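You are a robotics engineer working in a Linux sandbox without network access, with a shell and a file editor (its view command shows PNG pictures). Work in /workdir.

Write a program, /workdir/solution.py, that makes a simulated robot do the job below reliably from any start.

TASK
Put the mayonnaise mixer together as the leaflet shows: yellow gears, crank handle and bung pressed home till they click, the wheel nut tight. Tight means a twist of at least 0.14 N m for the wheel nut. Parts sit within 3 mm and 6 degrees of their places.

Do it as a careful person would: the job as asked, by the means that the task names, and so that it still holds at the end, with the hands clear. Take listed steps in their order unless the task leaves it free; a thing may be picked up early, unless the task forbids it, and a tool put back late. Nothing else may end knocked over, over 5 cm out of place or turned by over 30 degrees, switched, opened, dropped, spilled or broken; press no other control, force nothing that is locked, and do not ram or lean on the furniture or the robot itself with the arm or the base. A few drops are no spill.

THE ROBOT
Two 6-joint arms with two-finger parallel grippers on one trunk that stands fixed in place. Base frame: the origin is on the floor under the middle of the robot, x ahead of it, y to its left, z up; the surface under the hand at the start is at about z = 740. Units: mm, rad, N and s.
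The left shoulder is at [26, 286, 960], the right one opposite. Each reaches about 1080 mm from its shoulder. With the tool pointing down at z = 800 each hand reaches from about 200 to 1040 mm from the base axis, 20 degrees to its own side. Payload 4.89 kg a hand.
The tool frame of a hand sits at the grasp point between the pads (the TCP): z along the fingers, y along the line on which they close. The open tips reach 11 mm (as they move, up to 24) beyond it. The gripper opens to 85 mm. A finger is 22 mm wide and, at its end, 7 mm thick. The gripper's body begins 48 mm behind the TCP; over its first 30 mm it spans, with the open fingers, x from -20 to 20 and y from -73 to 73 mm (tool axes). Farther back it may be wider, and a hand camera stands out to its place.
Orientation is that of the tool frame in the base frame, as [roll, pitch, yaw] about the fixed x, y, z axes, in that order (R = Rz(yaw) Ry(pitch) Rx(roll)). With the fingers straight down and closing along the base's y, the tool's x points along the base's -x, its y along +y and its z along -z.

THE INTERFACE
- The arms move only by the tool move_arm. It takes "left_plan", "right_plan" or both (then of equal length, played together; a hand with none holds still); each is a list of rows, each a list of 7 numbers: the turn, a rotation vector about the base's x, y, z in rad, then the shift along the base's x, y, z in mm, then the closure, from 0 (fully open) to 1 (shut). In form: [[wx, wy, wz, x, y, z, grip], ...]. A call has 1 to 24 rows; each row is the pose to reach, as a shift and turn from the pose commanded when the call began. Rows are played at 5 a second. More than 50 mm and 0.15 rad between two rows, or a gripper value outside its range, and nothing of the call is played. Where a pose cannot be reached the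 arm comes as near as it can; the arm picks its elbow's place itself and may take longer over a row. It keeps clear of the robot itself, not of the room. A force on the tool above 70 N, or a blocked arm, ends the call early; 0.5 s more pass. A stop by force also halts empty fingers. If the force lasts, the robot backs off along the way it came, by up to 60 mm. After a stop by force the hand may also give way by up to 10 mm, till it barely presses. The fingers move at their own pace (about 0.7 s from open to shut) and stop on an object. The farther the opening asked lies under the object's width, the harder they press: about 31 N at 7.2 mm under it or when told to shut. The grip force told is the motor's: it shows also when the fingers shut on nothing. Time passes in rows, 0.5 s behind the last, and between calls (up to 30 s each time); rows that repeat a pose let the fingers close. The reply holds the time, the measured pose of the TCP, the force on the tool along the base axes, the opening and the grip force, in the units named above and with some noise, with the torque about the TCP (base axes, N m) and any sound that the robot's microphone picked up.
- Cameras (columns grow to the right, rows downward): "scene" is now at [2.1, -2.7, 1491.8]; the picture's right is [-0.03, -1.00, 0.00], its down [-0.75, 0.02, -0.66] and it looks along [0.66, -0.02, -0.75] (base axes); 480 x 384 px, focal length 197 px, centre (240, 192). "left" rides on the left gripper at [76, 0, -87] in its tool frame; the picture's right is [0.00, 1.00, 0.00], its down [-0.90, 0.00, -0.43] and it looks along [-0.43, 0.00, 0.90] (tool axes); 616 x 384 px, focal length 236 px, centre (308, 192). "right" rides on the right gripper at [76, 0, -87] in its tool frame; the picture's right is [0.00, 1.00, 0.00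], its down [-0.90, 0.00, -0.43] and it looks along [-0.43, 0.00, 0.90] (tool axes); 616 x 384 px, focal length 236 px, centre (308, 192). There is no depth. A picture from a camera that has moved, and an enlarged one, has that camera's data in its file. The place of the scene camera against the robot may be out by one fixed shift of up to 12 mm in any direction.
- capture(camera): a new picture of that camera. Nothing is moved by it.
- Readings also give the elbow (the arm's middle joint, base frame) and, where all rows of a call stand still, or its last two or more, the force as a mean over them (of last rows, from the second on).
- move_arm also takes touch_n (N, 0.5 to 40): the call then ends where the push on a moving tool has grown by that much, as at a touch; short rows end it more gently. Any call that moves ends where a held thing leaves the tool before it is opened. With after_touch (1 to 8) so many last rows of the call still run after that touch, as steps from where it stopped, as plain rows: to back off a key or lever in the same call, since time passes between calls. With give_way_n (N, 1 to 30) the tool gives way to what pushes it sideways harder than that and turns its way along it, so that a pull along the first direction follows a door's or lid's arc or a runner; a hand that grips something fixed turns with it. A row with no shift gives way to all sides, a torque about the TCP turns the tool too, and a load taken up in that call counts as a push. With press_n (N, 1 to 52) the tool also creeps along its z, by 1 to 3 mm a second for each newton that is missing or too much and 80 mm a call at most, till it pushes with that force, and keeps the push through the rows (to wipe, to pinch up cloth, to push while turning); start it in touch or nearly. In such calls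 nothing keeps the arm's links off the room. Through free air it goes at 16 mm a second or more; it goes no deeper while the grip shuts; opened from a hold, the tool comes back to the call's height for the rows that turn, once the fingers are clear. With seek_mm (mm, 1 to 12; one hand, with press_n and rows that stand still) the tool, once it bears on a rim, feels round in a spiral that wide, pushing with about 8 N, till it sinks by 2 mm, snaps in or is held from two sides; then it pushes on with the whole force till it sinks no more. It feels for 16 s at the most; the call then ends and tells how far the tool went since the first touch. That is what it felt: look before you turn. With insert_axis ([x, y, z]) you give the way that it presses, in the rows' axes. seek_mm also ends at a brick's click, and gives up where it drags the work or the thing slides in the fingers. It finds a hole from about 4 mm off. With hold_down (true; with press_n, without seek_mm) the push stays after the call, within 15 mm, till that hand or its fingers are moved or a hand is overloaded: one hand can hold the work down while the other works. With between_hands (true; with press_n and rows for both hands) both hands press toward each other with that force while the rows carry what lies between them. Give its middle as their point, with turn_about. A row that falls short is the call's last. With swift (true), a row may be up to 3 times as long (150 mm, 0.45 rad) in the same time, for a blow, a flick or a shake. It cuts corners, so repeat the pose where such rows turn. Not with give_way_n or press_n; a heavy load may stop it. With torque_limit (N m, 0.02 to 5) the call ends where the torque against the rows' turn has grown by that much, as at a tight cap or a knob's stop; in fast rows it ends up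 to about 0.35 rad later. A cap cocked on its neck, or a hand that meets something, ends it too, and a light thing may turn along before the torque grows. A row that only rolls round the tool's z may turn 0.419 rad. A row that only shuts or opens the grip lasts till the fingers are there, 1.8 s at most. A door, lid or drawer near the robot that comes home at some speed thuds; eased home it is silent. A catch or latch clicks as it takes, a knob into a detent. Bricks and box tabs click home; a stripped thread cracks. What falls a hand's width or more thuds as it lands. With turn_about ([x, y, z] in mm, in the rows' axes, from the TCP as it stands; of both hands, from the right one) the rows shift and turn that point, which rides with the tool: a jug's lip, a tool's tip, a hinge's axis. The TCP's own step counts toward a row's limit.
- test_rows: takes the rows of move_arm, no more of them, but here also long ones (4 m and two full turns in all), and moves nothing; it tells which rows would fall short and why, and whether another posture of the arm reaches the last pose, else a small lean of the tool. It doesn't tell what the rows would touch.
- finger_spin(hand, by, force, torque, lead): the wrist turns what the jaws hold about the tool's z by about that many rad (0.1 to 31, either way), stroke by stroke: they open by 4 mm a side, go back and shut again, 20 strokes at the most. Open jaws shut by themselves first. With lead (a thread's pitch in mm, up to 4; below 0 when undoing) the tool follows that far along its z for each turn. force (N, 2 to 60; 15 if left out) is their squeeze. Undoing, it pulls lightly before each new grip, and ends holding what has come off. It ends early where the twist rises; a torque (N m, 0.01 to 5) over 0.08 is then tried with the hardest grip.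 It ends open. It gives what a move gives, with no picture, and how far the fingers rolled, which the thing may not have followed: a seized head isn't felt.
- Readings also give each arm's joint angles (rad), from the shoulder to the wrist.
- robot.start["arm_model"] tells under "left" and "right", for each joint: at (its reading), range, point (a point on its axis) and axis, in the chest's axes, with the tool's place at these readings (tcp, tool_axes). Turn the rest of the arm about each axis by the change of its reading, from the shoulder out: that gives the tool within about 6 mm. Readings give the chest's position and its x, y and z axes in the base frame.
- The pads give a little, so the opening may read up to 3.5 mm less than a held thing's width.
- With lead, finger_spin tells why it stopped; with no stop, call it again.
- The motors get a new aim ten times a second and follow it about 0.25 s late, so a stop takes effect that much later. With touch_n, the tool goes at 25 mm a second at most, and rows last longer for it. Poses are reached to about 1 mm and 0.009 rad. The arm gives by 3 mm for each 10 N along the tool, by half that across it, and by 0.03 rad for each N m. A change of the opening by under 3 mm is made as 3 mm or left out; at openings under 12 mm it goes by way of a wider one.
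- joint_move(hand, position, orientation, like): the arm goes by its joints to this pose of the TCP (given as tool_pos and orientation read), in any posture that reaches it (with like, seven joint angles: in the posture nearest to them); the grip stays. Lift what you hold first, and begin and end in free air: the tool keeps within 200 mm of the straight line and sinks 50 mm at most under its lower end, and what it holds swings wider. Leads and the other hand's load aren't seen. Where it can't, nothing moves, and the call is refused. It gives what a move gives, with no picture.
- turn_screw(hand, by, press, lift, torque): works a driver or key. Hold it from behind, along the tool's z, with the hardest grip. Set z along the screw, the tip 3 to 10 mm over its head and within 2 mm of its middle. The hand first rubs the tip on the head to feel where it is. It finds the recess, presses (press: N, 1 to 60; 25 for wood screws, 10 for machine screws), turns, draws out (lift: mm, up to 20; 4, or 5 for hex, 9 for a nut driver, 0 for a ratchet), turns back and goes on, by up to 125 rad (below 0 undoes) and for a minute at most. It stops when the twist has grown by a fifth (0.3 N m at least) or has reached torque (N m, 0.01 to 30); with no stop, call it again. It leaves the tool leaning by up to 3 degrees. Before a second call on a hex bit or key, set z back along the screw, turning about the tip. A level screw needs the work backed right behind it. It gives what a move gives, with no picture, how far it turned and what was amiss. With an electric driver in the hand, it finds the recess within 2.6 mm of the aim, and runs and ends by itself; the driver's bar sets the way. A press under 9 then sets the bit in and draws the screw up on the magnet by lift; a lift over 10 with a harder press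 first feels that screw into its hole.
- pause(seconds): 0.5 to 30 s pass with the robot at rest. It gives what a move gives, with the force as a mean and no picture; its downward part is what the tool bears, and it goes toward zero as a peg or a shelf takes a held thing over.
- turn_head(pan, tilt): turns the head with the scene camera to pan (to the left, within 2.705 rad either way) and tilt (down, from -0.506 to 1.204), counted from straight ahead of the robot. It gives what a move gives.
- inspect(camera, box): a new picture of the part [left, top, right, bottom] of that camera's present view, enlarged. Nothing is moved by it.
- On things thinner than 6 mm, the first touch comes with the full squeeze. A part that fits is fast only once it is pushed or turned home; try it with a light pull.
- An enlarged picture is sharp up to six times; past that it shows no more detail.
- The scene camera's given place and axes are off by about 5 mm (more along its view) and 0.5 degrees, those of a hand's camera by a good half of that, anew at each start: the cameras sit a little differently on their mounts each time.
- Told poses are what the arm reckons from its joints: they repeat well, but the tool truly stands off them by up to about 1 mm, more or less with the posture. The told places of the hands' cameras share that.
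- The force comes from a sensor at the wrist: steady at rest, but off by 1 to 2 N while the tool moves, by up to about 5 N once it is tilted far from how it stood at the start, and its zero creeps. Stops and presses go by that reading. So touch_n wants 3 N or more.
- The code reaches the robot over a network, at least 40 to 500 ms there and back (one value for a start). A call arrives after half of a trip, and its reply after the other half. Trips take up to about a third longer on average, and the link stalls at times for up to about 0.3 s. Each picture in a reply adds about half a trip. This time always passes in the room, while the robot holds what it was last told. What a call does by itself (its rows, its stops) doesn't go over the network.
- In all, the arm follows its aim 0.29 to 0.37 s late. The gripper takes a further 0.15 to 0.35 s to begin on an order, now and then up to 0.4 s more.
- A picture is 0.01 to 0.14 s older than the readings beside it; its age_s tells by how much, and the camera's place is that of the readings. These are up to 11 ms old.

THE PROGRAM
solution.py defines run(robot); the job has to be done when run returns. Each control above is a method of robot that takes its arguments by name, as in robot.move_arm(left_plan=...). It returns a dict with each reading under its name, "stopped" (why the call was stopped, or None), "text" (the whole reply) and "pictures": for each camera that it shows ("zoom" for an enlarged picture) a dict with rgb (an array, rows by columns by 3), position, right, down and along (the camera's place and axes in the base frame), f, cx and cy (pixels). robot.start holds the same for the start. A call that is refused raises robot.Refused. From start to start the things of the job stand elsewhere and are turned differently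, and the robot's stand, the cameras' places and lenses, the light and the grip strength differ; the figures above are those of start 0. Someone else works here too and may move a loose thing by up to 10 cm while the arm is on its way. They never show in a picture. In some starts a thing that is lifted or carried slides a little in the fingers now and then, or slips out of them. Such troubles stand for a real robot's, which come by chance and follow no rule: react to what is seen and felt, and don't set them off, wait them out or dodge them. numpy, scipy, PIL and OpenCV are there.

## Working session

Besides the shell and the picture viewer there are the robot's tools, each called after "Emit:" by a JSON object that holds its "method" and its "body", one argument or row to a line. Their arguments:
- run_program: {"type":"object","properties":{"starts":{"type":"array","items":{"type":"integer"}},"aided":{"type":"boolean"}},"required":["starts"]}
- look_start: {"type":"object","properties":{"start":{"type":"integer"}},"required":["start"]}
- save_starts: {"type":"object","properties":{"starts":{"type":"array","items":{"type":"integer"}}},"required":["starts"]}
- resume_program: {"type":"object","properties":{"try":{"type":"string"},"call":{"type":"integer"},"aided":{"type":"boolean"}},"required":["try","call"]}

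Start 0 reads:
time_s: 0.0
left_tool_pos: [637.6, 133.0, 1010.8]
left_orientation: [-3.142, 0.0, 3.141]
left_wrist_force: [0.0, 0.0, 0.0]
left_wrist_torque: [0.0, 0.0, 0.0]
left_width: 85.2
left_grip_force: 0.1
left_joint angles: [0.251, 0.367, 0.0, 1.471, 1.84, 1.571, 0.251]
left_elbow: [206.2, 375.1, 1357.2]
right_tool_pos: [658.3, -342.9, 1095.0]
right_orientation: [-3.14, -0.002, -3.14]
right_wrist_force: [0.0, 0.0, 0.0]
right_wrist_torque: [0.0, 0.0, 0.0]
right_width: 85.2
right_grip_force: 0.0
right_joint angles: [-0.096, 0.232, 0.0, 1.431, 1.663, 1.573, -0.096]
right_elbow: [158.1, -422.0, 1374.1]
chest position: [-0.1, -0.1, 960.1]
chest axes: [[1.0, 0.0, 0.0], [0.0, 1.0, 0.0], [0.0, 0.0, 1.0]]
head pan, tilt: [-0.031, 0.853]
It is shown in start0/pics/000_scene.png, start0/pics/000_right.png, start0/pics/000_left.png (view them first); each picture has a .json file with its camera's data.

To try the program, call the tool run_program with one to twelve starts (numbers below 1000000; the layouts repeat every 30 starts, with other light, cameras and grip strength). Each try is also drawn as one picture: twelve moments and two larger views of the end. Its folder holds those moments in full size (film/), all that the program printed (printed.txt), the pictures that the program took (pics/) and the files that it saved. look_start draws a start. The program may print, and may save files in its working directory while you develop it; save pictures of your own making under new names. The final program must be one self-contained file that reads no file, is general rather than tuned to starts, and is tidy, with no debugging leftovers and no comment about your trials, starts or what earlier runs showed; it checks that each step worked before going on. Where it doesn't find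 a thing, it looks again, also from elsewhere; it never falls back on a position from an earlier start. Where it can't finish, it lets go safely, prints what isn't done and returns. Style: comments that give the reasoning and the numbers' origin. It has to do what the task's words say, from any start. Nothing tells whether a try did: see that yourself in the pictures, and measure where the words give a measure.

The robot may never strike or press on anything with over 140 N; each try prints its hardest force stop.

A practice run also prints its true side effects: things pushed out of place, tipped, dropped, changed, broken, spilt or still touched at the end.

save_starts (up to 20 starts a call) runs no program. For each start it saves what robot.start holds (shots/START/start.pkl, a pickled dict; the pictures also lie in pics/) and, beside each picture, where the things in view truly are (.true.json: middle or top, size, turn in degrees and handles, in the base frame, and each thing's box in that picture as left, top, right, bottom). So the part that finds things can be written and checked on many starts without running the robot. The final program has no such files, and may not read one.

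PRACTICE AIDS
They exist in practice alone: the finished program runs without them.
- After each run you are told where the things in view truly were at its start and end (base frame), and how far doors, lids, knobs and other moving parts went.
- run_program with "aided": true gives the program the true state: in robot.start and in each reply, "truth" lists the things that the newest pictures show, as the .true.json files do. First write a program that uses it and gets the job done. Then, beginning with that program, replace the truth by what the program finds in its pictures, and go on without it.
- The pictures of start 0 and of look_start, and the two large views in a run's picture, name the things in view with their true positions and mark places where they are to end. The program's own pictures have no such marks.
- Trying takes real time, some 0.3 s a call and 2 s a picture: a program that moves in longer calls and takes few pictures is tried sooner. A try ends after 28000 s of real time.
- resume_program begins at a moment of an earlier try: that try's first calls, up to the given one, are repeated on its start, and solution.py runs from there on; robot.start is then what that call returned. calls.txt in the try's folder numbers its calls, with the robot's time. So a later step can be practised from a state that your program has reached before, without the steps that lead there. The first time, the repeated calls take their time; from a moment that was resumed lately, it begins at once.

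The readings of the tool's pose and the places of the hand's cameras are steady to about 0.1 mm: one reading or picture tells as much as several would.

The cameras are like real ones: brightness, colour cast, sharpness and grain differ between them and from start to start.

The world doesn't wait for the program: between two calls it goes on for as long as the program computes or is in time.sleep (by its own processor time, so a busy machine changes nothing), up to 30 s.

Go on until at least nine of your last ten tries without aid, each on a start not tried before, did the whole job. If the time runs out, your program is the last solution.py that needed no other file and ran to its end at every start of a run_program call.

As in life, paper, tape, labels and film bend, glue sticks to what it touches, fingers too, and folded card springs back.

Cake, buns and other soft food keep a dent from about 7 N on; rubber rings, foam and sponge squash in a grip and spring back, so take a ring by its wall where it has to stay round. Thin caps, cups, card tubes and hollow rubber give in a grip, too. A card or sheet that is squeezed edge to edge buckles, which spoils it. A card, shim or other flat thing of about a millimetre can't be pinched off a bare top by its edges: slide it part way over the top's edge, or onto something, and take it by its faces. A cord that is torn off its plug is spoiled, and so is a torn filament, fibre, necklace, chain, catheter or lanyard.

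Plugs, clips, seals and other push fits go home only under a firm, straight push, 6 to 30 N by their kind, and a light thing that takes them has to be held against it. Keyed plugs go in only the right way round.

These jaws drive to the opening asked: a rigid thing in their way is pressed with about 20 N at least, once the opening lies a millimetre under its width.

```bash
cd /workdir; ls -laR . | head -50; cat start0/pics/*.json; nproc; free -g; python3 -c "import sys,numpy,scipy,cv2,PIL;print(sys.version,numpy.__version__,scipy.__version__,cv2.__version__)"; pip list 2>/dev/null
```

```text
.:
total 16
drwxr-xr-x  4 agent agent 4096 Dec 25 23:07 .
drwxr-xr-x 22 root  root  4096 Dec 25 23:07 ..
drwxr-xr-x  2 agent agent 4096 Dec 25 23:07 pics
drwxr-xr-x  3 agent agent 4096 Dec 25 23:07 start0

./pics:
total 8
drwxr-xr-x 2 agent agent 4096 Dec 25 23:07 .
drwxr-xr-x 4 agent agent 4096 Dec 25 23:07 ..

./start0:
total 12
drwxr-xr-x 3 agent agent 4096 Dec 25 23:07 .
drwxr-xr-x 4 agent agent 4096 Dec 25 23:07 ..
drwxr-xr-x 2 agent agent 4096 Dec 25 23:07 pics

./start0/pics:
total 900
drwxr-xr-x 2 agent agent   4096 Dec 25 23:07 .
drwxr-xr-x 3 agent agent   4096 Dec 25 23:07 ..
-rw-r--r-- 1 agent agent    195 Jan  1  1970 000_left.json
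-rw-r--r-- 1 agent agent 281909 Jan  1  1970 000_left.png
-rw-r--r-- 1 agent agent    196 Jan  1  1970 000_right.json
-rw-r--r-- 1 agent agent 334572 Jan  1  1970 000_right.png
-rw-r--r-- 1 agent agent    194 Jan  1  1970 000_scene.json
-rw-r--r-- 1 agent agent 279301 Jan  1  1970 000_scene.png
{"position": [561.7, 133.1, 1096.9], "right": [-0.0004, 1.0, -0.0026], "down": [0.9023, 0.0015, 0.4309], "along": [0.4309, -0.0021, -0.9023], "f": 236.5, "cx": 308.0, "cy": 192.0, "age_s": 0.046}{"position": [581.9, -343.1, 1181.5], "right": [-0.0017, 1.0, -0.0032], "down": [0.9031, 0.0029, 0.4294], "along": [0.4294, -0.0022, -0.9031], "f": 236.5, "cx": 308.0, "cy": 192.0, "age_s": 0.041}{"position": [2.1, -2.7, 1491.8], "right": [-0.0314, -0.9995, 0.0], "down": [-0.7537, 0.0237, -0.6568], "along": [0.6565, -0.0206, -0.7541], "f": 197.0, "cx": 240.0, "cy": 192.0, "age_s": 0.046}2
               total        used        free      shared  buff/cache   available
Mem:               3           0           3           0           0           3
Swap:              0           0           0
3.13.15 (main, Aug  5 2026, 12:25:43) [GCC 15.3.0] 2.3.5 1.16.1 4.12.0
```

View /workdir/start0/pics/000_scene.png

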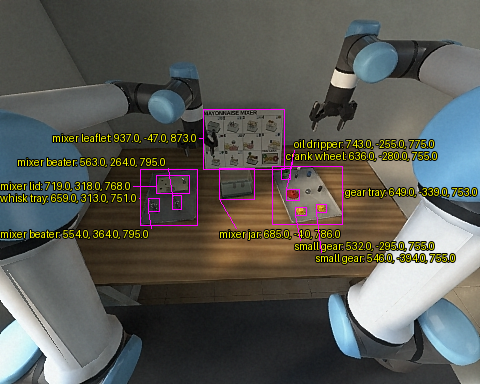

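View /workdir/start0/pics/000_left.png

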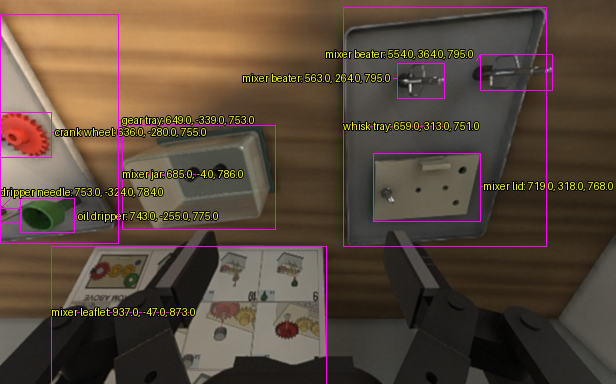

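View /workdir/start0/pics/000_right.png

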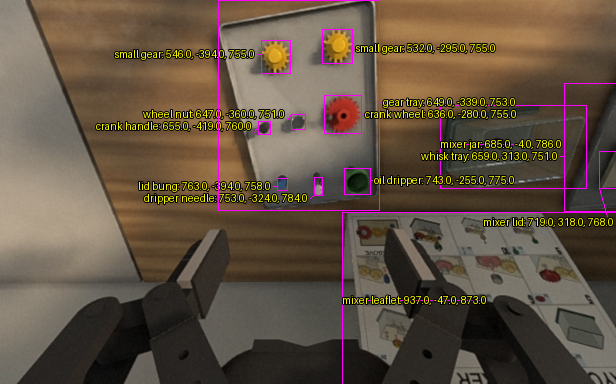

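```bash
cd /workdir; cat > solution.py <<'E'
import numpy as np
from PIL import Image
def run(robot):
    s=robot.start
    print({k:(v if k not in('pictures',) else list(v)) for k,v in s.items()})
    r=robot.inspect(camera='scene',box=[200,104,290,176])
    print(r['text'])
    for c in range(2):
        for d in range(2):
            r=robot.inspect(camera='scene',box=[200+40*c,104+30*d,250+40*c,144+30*d])
E
```

```text
(no output)
```

Emit:
{"method": "run_program", "body": {
  "starts": [0],
  "aided": true
}}

```text
start 0: the program ran to its end; ended at 1 s after 5 calls; force stops 0; side effects: none; picture: runs/001_start0/film.png
truly, at the start (base frame, mm): mixer jar middle [685.0, -4.0, 786.0], turned 97.0 degrees; mixer beater middle [554.0, 364.0, 795.0], turned -85.0 degrees; mixer beater middle [563.0, 264.0, 795.0], turned -85.0 degrees; mixer lid middle [719.0, 318.0, 768.0], turned -85.0 degrees; crank wheel middle [636.0, -280.0, 755.0], turned -82.0 degrees; oil dripper middle [743.0, -255.0, 775.0], turned -82.0 degrees; dripper needle middle [753.0, -324.0, 784.0], turned -82.0 degrees; small gear middle [532.0, -295.0, 755.0], turned -82.0 degrees; small gear middle [546.0, -394.0, 755.0], turned -82.0 degrees; wheel nut middle [647.0, -360.0, 751.0], turned -82.0 degrees; crank handle middle [655.0, -419.0, 760.0], turned -82.0 degrees; lid bung middle [763.0, -394.0, 758.0], turned -82.0 degrees; whisk tray middle [659.0, 313.0, 751.0], turned -85.0 degrees; gear tray middle [649.0, -339.0, 753.0], turned -82.0 degrees; mixer leaflet middle [937.0, -47.0, 873.0], turned -90.0 degrees
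truly, at the end (base frame, mm): mixer jar middle [685.0, -4.0, 786.0], turned 97.0 degrees; mixer beater middle [554.0, 364.0, 795.0], turned -85.0 degrees; mixer beater middle [563.0, 264.0, 795.0], turned -85.0 degrees; mixer lid middle [719.0, 318.0, 768.0], turned -85.0 degrees; crank wheel middle [636.0, -280.0, 755.0], turned -82.0 degrees; oil dripper middle [743.0, -255.0, 775.0], turned -82.0 degrees; dripper needle middle [753.0, -324.0, 784.0], turned -82.0 degrees; small gear middle [532.0, -295.0, 755.0], turned -82.0 degrees; small gear middle [546.0, -394.0, 755.0], turned -82.0 degrees; wheel nut middle [647.0, -360.0, 751.0], turned -82.0 degrees; crank handle middle [655.0, -419.0, 760.0], turned -82.0 degrees; lid bung middle [763.0, -394.0, 758.0], turned -82.0 degrees; whisk tray middle [659.0, 313.0, 751.0], turned -85.0 degrees; gear tray middle [649.0, -339.0, 753.0], turned -82.0 degrees; mixer leaflet middle [937.0, -47.0, 873.0], turned -90.0 degrees
.0, 22.0], 'yaw': -82.0, 'tilt': 0, 'foot_top_z': [744.0, 766.0]}, {'name': 'wheel nut', 'centre': [647.0, -360.0, 751.0], 'size': [23.0, 23.0, 15.0], 'yaw': -82.0, 'tilt': 0, 'foot_top_z': [744.0, 759.0]}, {'name': 'crank handle', 'centre': [655.0, -419.0, 760.0], 'size': [18.0, 18.0, 33.0], 'yaw': -82.0, 'tilt': 0, 'foot_top_z': [744.0, 777.0]}, {'name': 'lid bung', 'centre': [763.0, -394.0, 758.0], 'size': [18.0, 18.0, 28.0], 'yaw': -82.0, 'tilt': 0, 'foot_top_z': [744.0, 772.0]}, {'name': 'whisk tray', 'centre': [659.0, 313.0, 751.0], 'size': [240.0, 330.0, 22.0], 'yaw': -85.0, 'tilt': 0, 'foot_top_z': [740.0, 762.0]}, {'name': 'gear tray', 'centre': [649.0, -339.0, 753.0], 'size': [240.0, 330.0, 26.0], 'yaw': -82.0, 'tilt': 0, 'foot_top_z': [740.0, 766.0]}, {'name': 'mixer leaflet', 'centre':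 [937.0, -47.0, 873.0], 'size': [420.0, 193.0, 265.0], 'yaw': -90.0, 'tilt': 0, 'foot_top_z': [740.0, 1005.0]}], 'pictures': ['scene', 'right', 'left'], 'arm_model': {'left': {'at': [0.25168, 0.36739, 0.0, 1.47114, 1.83923, 1.57045, 0.25168], 'range': [[-2.96706, 2.96706], [-1.65806, 1.95477], [0.0, 0.0], [0.03491, 2.86234], [-1.15192, 4.76475], [-2.96706, 2.96706], [-3.05433, 3.05433]], 'point': [[60.0, 420.0, 0.0], [25.7, 286.3, 0.0], [25.7, 286.3, 0.0], [206.1, 375.2, 396.6], [572.2, 281.1, 293.0], [540.6, 158.1, 293.0], [637.5, 133.2, 193.0]], 'axis': [[0.0, 0.0, -1.0], [0.2489, 0.9685, 0.0], [0.0, 0.0, 0.0], [0.2489, 0.9685, 0.0], [-0.2489, -0.9685, 0.0], [0.9685, -0.2489, 0.0007], [-0.0006, 0.0004, 1.0]], 'slides': [False, False, False, False, False, False, False], 'tcp': [637.6, 133.1, 51.0], 'tool_axes': [[-1.0, -0.0001, -0.0006], [-0.0001, 1.0, -0.0004], [0.0006, -0.0004, -1.0]]}, 'right': {'at': [-0.09564, 0.2323, 0.0, 1.43187, 1.6633, 1.57219, -0.09669], 'range': [[-2.96706, 2.96706], [-1.65806, 1.95477], [0.0, 0.0], [0.03491, 2.86234], [-1.15192, 4.76475], [-2.96706, 2.96706], [-3.05433, 3.05433]], 'point': [[60.0, -420.0, 0.0], [73.2, -282.6, 0.0], [73.2, -282.6, 0.0], [158.1, -422.4, 413.6], [546.6, -459.7, 377.0], [558.7, -333.2, 377.0], [658.2, -342.9, 276.9]], 'axis': [[0.0, 0.0, 1.0], [0.0955, 0.9954, 0.0], [0.0, 0.0, 0.0], [0.0955, 0.9954, 0.0], [-0.0955, -0.9954, 0.0], [-0.9954, 0.0955, 0.0009], [-0.001, -0.0012, -1.0]], 'slides': [False, False, False, False, False, False, False], 'tcp': [658.0, -343.1, 134.9], 'tool_axes': [[-1.0, -0.001, 0.001], [-0.001, 1.0, -0.0012], [-0.001, -0.0012, -1.0]]}}}
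5.33 times; it has an f, cx and cy of its own
```

Emit:
{"method": "save_starts", "body": {
  "starts": [0,1,2,3,4,5,6,7,8,9,10,11,12,13,14]
}}

```text
shots/0: start.pkl, pics/000_scene.true.json, pics/000_right.true.json, pics/000_left.true.json
shots/1: start.pkl, pics/000_scene.true.json, pics/000_right.true.json, pics/000_left.true.json
shots/2: start.pkl, pics/000_scene.true.json, pics/000_right.true.json, pics/000_left.true.json
shots/3: start.pkl, pics/000_scene.true.json, pics/000_right.true.json, pics/000_left.true.json
shots/4: start.pkl, pics/000_scene.true.json, pics/000_right.true.json, pics/000_left.true.json
shots/5: start.pkl, pics/000_scene.true.json, pics/000_right.true.json, pics/000_left.true.json
shots/6: start.pkl, pics/000_scene.true.json, pics/000_right.true.json, pics/000_left.true.json
shots/7: start.pkl, pics/000_scene.true.json, pics/000_right.true.json, pics/000_left.true.json
shots/8: start.pkl, pics/000_scene.true.json, pics/000_right.true.json, pics/000_left.true.json
shots/9: start.pkl, pics/000_scene.true.json, pics/000_right.true.json, pics/000_left.true.json
shots/10: start.pkl, pics/000_scene.true.json, pics/000_right.true.json, pics/000_left.true.json
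shots/11: start.pkl, pics/000_scene.true.json, pics/000_right.true.json, pics/000_left.true.json
shots/12: start.pkl, pics/000_scene.true.json, pics/000_right.true.json, pics/000_left.true.json
shots/13: start.pkl, pics/000_scene.true.json, pics/000_right.true.json, pics/000_left.true.json
shots/14: start.pkl, pics/000_scene.true.json, pics/000_right.true.json, pics/000_left.true.json
```

```bash
cd /workdir; ls -R runs | head -40; cat runs/001_start0/printed.txt | head -c 6000; cat shots/0/pics/000_scene.true.json
```

```text
runs:
001_start0

runs/001_start0:
calls.txt
film
film.png
pics
printed.txt
solution.py

runs/001_start0/film:
00_0s.png
01_0s.png
02_0s.png
03_0s.png
04_0s.png
05_0s.png
06_1s.png
07_1s.png
08_1s.png
09_1s.png
10_1s.png
11_1s.png

runs/001_start0/pics:
000_left.json
000_left.png
000_right.json
000_right.png
000_scene.json
000_scene.png
001_zoom.json
001_zoom.png
002_zoom.json
002_zoom.png
003_zoom.json
003_zoom.png
004_zoom.json
004_zoom.png
{'stopped': None, 'text': 'time_s: 0.0\nleft_tool_pos: [637.6, 133.0, 1010.8]\nleft_orientation: [-3.142, 0.0, 3.141]\nleft_wrist_force: [0.0, 0.0, 0.0]\nleft_wrist_torque: [0.0, 0.0, 0.0]\nleft_width: 85.2\nleft_grip_force: 0.1\nleft_joint angles: [0.251, 0.367, 0.0, 1.471, 1.84, 1.571, 0.251]\nleft_elbow: [206.2, 375.1, 1357.2]\nright_tool_pos: [658.3, -342.9, 1095.0]\nright_orientation: [-3.14, -0.002, -3.14]\nright_wrist_force: [0.0, 0.0, 0.0]\nright_wrist_torque: [0.0, 0.0, 0.0]\nright_width: 85.2\nright_grip_force: 0.0\nright_joint angles: [-0.096, 0.232, 0.0, 1.431, 1.663, 1.573, -0.096]\nright_elbow: [158.1, -422.0, 1374.1]\nchest position: [-0.1, -0.1, 960.1]\nchest axes: [[1.0, 0.0, 0.0], [0.0, 1.0, 0.0], [0.0, 0.0, 1.0]]\nhead pan, tilt: [-0.031, 0.853]', 'time_s': 0.0, 'left_tool_pos': [637.6, 133.0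, 1010.8], 'left_orientation': [-3.142, 0.0, 3.141], 'left_wrist_force': [0.0, 0.0, 0.0], 'left_wrist_torque': [0.0, 0.0, 0.0], 'left_width': 85.2, 'left_grip_force': 0.1, 'left_joint angles': [0.251, 0.367, 0.0, 1.471, 1.84, 1.571, 0.251], 'left_elbow': [206.2, 375.1, 1357.2], 'right_tool_pos': [658.3, -342.9, 1095.0], 'right_orientation': [-3.14, -0.002, -3.14], 'right_wrist_force': [0.0, 0.0, 0.0], 'right_wrist_torque': [0.0, 0.0, 0.0], 'right_width': 85.2, 'right_grip_force': 0.0, 'right_joint angles': [-0.096, 0.232, 0.0, 1.431, 1.663, 1.573, -0.096], 'right_elbow': [158.1, -422.0, 1374.1], 'chest position': [-0.1, -0.1, 960.1], 'chest axes': [[1.0, 0.0, 0.0], [0.0, 1.0, 0.0], [0.0, 0.0, 1.0]], 'head pan, tilt': [-0.031, 0.853], 'truth': [{'name': 'mixer jar', 'centre': [685.0, -4.0, 786.0], 'size': [160.0, 110.0, 93.0], 'yaw': 97.0, 'tilt': 0, 'foot_top_z': [740.0, 833.0]}, {'name': 'mixer beater', 'centre': [554.0, 364.0, 795.0], 'size': [38.0, 38.0, 103.0], 'yaw': -85.0, 'tilt': 0, 'foot_top_z': [744.0, 847.0]}, {'name': 'mixer beater', 'centre': [563.0, 264.0, 795.0], 'size': [38.0, 38.0, 103.0], 'yaw': -85.0, 'tilt': 0, 'foot_top_z': [744.0, 847.0]}, {'name': 'mixer lid', 'centre': [719.0, 318.0, 768.0], 'size': [152.0, 102.0, 48.0], 'yaw': -85.0, 'tilt': 0, 'foot_top_z': [744.0, 791.0]}, {'name': 'crank wheel', 'centre': [636.0, -280.0, 755.0], 'size': [64.0, 64.0, 22.0], 'yaw': -82.0, 'tilt': 0, 'foot_top_z': [744.0, 766.0]}, {'name': 'oil dripper', 'centre': [743.0, -255.0, 775.0], 'size': [44.0, 44.0, 62.0], 'yaw': -82.0, 'tilt': 0, 'foot_top_z': [744.0, 806.0]}, {'name': 'dripper needle', 'centre': [753.0, -324.0, 784.0], 'size': [14.0, 14.0, 76.0], 'yaw': -82.0, 'tilt': 0, 'foot_top_z': [746.0, 822.0]}, {'name': 'small gear', 'centre': [532.0, -295.0, 755.0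], 'size': [46.0, 46.0, 22.0], 'yaw': -82.0, 'tilt': 0, 'foot_top_z': [744.0, 766.0]}, {'name': 'small gear', 'centre': [546.0, -394.0, 755.0], 'size': [46.0, 46.0, 22.0], 'yaw': -82.0, 'tilt': 0, 'foot_top_z': [744.0, 766.0]}, {'name': 'wheel nut', 'centre': [647.0, -360.0, 751.0], 'size': [23.0, 23.0, 15.0], 'yaw': -82.0, 'tilt': 0, 'foot_top_z': [744.0, 759.0]}, {'name': 'crank handle', 'centre': [655.0, -419.0, 760.0], 'size': [18.0, 18.0, 33.0], 'yaw': -82.0, 'tilt': 0, 'foot_top_z': [744.0, 777.0]}, {'name': 'lid bung', 'centre': [763.0, -394.0, 758.0], 'size': [18.0, 18.0, 28.0], 'yaw': -82.0, 'tilt': 0, 'foot_top_z': [744.0, 772.0]}, {'name': 'whisk tray', 'centre': [659.0, 313.0, 751.0], 'size': [240.0, 330.0, 22.0], 'yaw': -85.0, 'tilt': 0, 'foot_top_z': [740.0, 762.0]}, {'name': 'gear tray', 'centre': [649.0, -339.0, 753.0], 'size': [240.0, 330.0, 26.0], 'yaw': -82.0, 'tilt': 0, 'foot_top_z': [740.0, 766.0]}, {'name': 'mixer leaflet', 'centre': [937.0, -47.0, 873.0], 'size': [420.0, 193.0, 265.0], 'yaw': -90.0, 'tilt': 0, 'foot_top_z': [740.0, 1005.0]}], 'pictures': ['scene', 'right', 'left'], 'arm_model': {'left': {'at': [0.25168, 0.36739, 0.0, 1.47114, 1.83923, 1.57045, 0.25168], 'range': [[-2.96706, 2.96706], [-1.65806, 1.95477], [0.0, 0.0], [0.03491, 2.86234], [-1.15192, 4.76475], [-2.96706, 2.96706], [-3.05433, 3.05433]], 'point': [[60.0, 420.0, 0.0], [25.7, 286.3, 0.0], [25.7, 286.3, 0.0], [206.1, 375.2, 396.6], [572.2, 281.1, 293.0], [540.6, 158.1, 293.0], [637.5, 133.2, 193.0]], 'axis': [[0.0, 0.0, -1.0], [0.2489, 0.9685, 0.0], [0.0, 0.0, 0.0], [0.2489, 0.9685, 0.0], [-0.2489, -0.9685, 0.0], [0.9685, -0.2489, 0.0007], [-0.0006, 0.0004, 1.0]], 'slides': [False, False, False, False, False, False, False], 'tcp': [637.6, 133.1, 51.0], 'tool_axes': [[-1.0,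 -0.0001, -0.0006], [-0.0001, 1.0, -0.0004], [0.0006, -0.0004, -1.0]]}, 'right': {'at': [-0.09564, 0.2323, 0.0, 1.43187, 1.6633, 1.57219, -0.09669], 'range': [[-2.96706, 2.96706], [-1.65806, 1.95477], [0.0, 0.0], [0.03491, 2.86234], [-1.15192, 4.76475], [-2.96706, 2.96706], [-3.05433, 3.05433]], 'point': [[60.0, -420.0, 0.0], [73.2, -282.6, 0.0], [73.2, -282.6, 0.0], [158.1, -422.4, 413.6], [546.6, -459.7, 377.0], [558.7, -333.2, 377.0], [658.2, -342.9, 276.9]], 'axis': [[0.0, 0.0, 1.0], [0.0955, 0.9954, 0.0], [0.0, 0.0, 0.0], [0.0955, 0.9954, 0.0], [-0.0955, -0.9954, 0.0], [-0.9954, 0.0955, 0.0009], [-0.001, -0.0012, -1.0]], 'slides': [False, False, False, False, False, False, False], 'tcp': [658.0, -343.1, 134.9], 'tool_axes': [[-1.0, -0.001, 0.001], [-0.001, 1.0, -0.0012], [-0.001, -0.0012, -1.0]]}}}
5.33 times; it has an f, cx and cy of its own
{"time_s": 0.0, "things": [{"name": "mixer jar", "centre": [685.0, -4.0, 786.0], "size": [160.0, 110.0, 93.0], "yaw": 97.0, "tilt": 0, "foot_top_z": [740.0, 833.0], "box": [219, 168, 254, 199]}, {"name": "mixer beater", "centre": [554.0, 364.0, 795.0], "size": [38.0, 38.0, 103.0], "yaw": -85.0, "tilt": 0, "foot_top_z": [744.0, 847.0], "box": [148, 198, 159, 211]}, {"name": "mixer beater", "centre": [563.0, 264.0, 795.0], "size": [38.0, 38.0, 103.0], "yaw": -85.0, "tilt": 0, "foot_top_z": [744.0, 847.0], "box": [172, 195, 181, 209]}, {"name": "mixer lid", "centre": [719.0, 318.0, 768.0], "size": [152.0, 102.0, 48.0], "yaw": -85.0, "tilt": 0, "foot_top_z": [744.0, 791.0], "box": [156, 175, 189, 193]}, {"name": "crank wheel", "centre": [636.0, -280.0, 755.0], "size": [64.0, 64.0, 22.0], "yaw": -82.0, "tilt": 0, "foot_top_z": [744.0, 766.0], "box": [286, 189, 299, 200]}, {"name": "oil dripper", "centre": [743.0, -255.0, 775.0], "size":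 [44.0, 44.0, 62.0], "yaw": -82.0, "tilt": 0, "foot_top_z": [744.0, 806.0], "box": [281, 168, 290, 179]}, {"name": "dripper needle", "centre": [753.0, -324.0, 784.0], "size": [14.0, 14.0, 76.0], "yaw": -82.0, "tilt": 0, "foot_top_z": [746.0, 822.0]}, {"name": "small gear", "centre": [532.0, -295.0, 755.0], "size": [46.0, 46.0, 22.0], "yaw": -82.0, "tilt": 0, "foot_top_z": [744.0, 766.0], "box": [295, 207, 306, 215]}, {"name": "small gear", "centre": [546.0, -394.0, 755.0], "size": [46.0, 46.0, 22.0], "yaw": -82.0, "tilt": 0, "foot_top_z": [744.0, 766.0], "box": [316, 204, 326, 212]}, {"name": "wheel nut", "centre": [647.0, -360.0, 751.0], "size": [23.0, 23.0, 15.0], "yaw": -82.0, "tilt": 0, "foot_top_z": [744.0, 759.0]}, {"name": "crank handle", "centre": [655.0, -419.0, 760.0], "size": [18.0, 18.0, 33.0], "yaw": -82.0, "tilt": 0, "foot_top_z": [744.0, 777.0]}, {"name": "lid bung", "centre": [763.0, -394.0, 758.0], "size": [18.0, 18.0, 28.0], "yaw": -82.0, "tilt": 0, "foot_top_z": [744.0, 772.0]}, {"name": "whisk tray", "centre": [659.0, 313.0, 751.0], "size": [240.0, 330.0, 22.0], "yaw": -85.0, "tilt": 0, "foot_top_z": [740.0, 762.0], "box": [140, 169, 197, 225]}, {"name": "gear tray", "centre": [649.0, -339.0, 753.0], "size": [240.0, 330.0, 26.0], "yaw": -82.0, "tilt": 0, "foot_top_z": [740.0, 766.0], "box": [272, 166, 342, 224]}, {"name": "mixer leaflet", "centre": [937.0, -47.0, 873.0], "size": [420.0, 193.0, 265.0], "yaw": -90.0, "tilt": 0, "foot_top_z": [740.0, 1005.0], "box": [203, 109, 284, 169]}]}
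```

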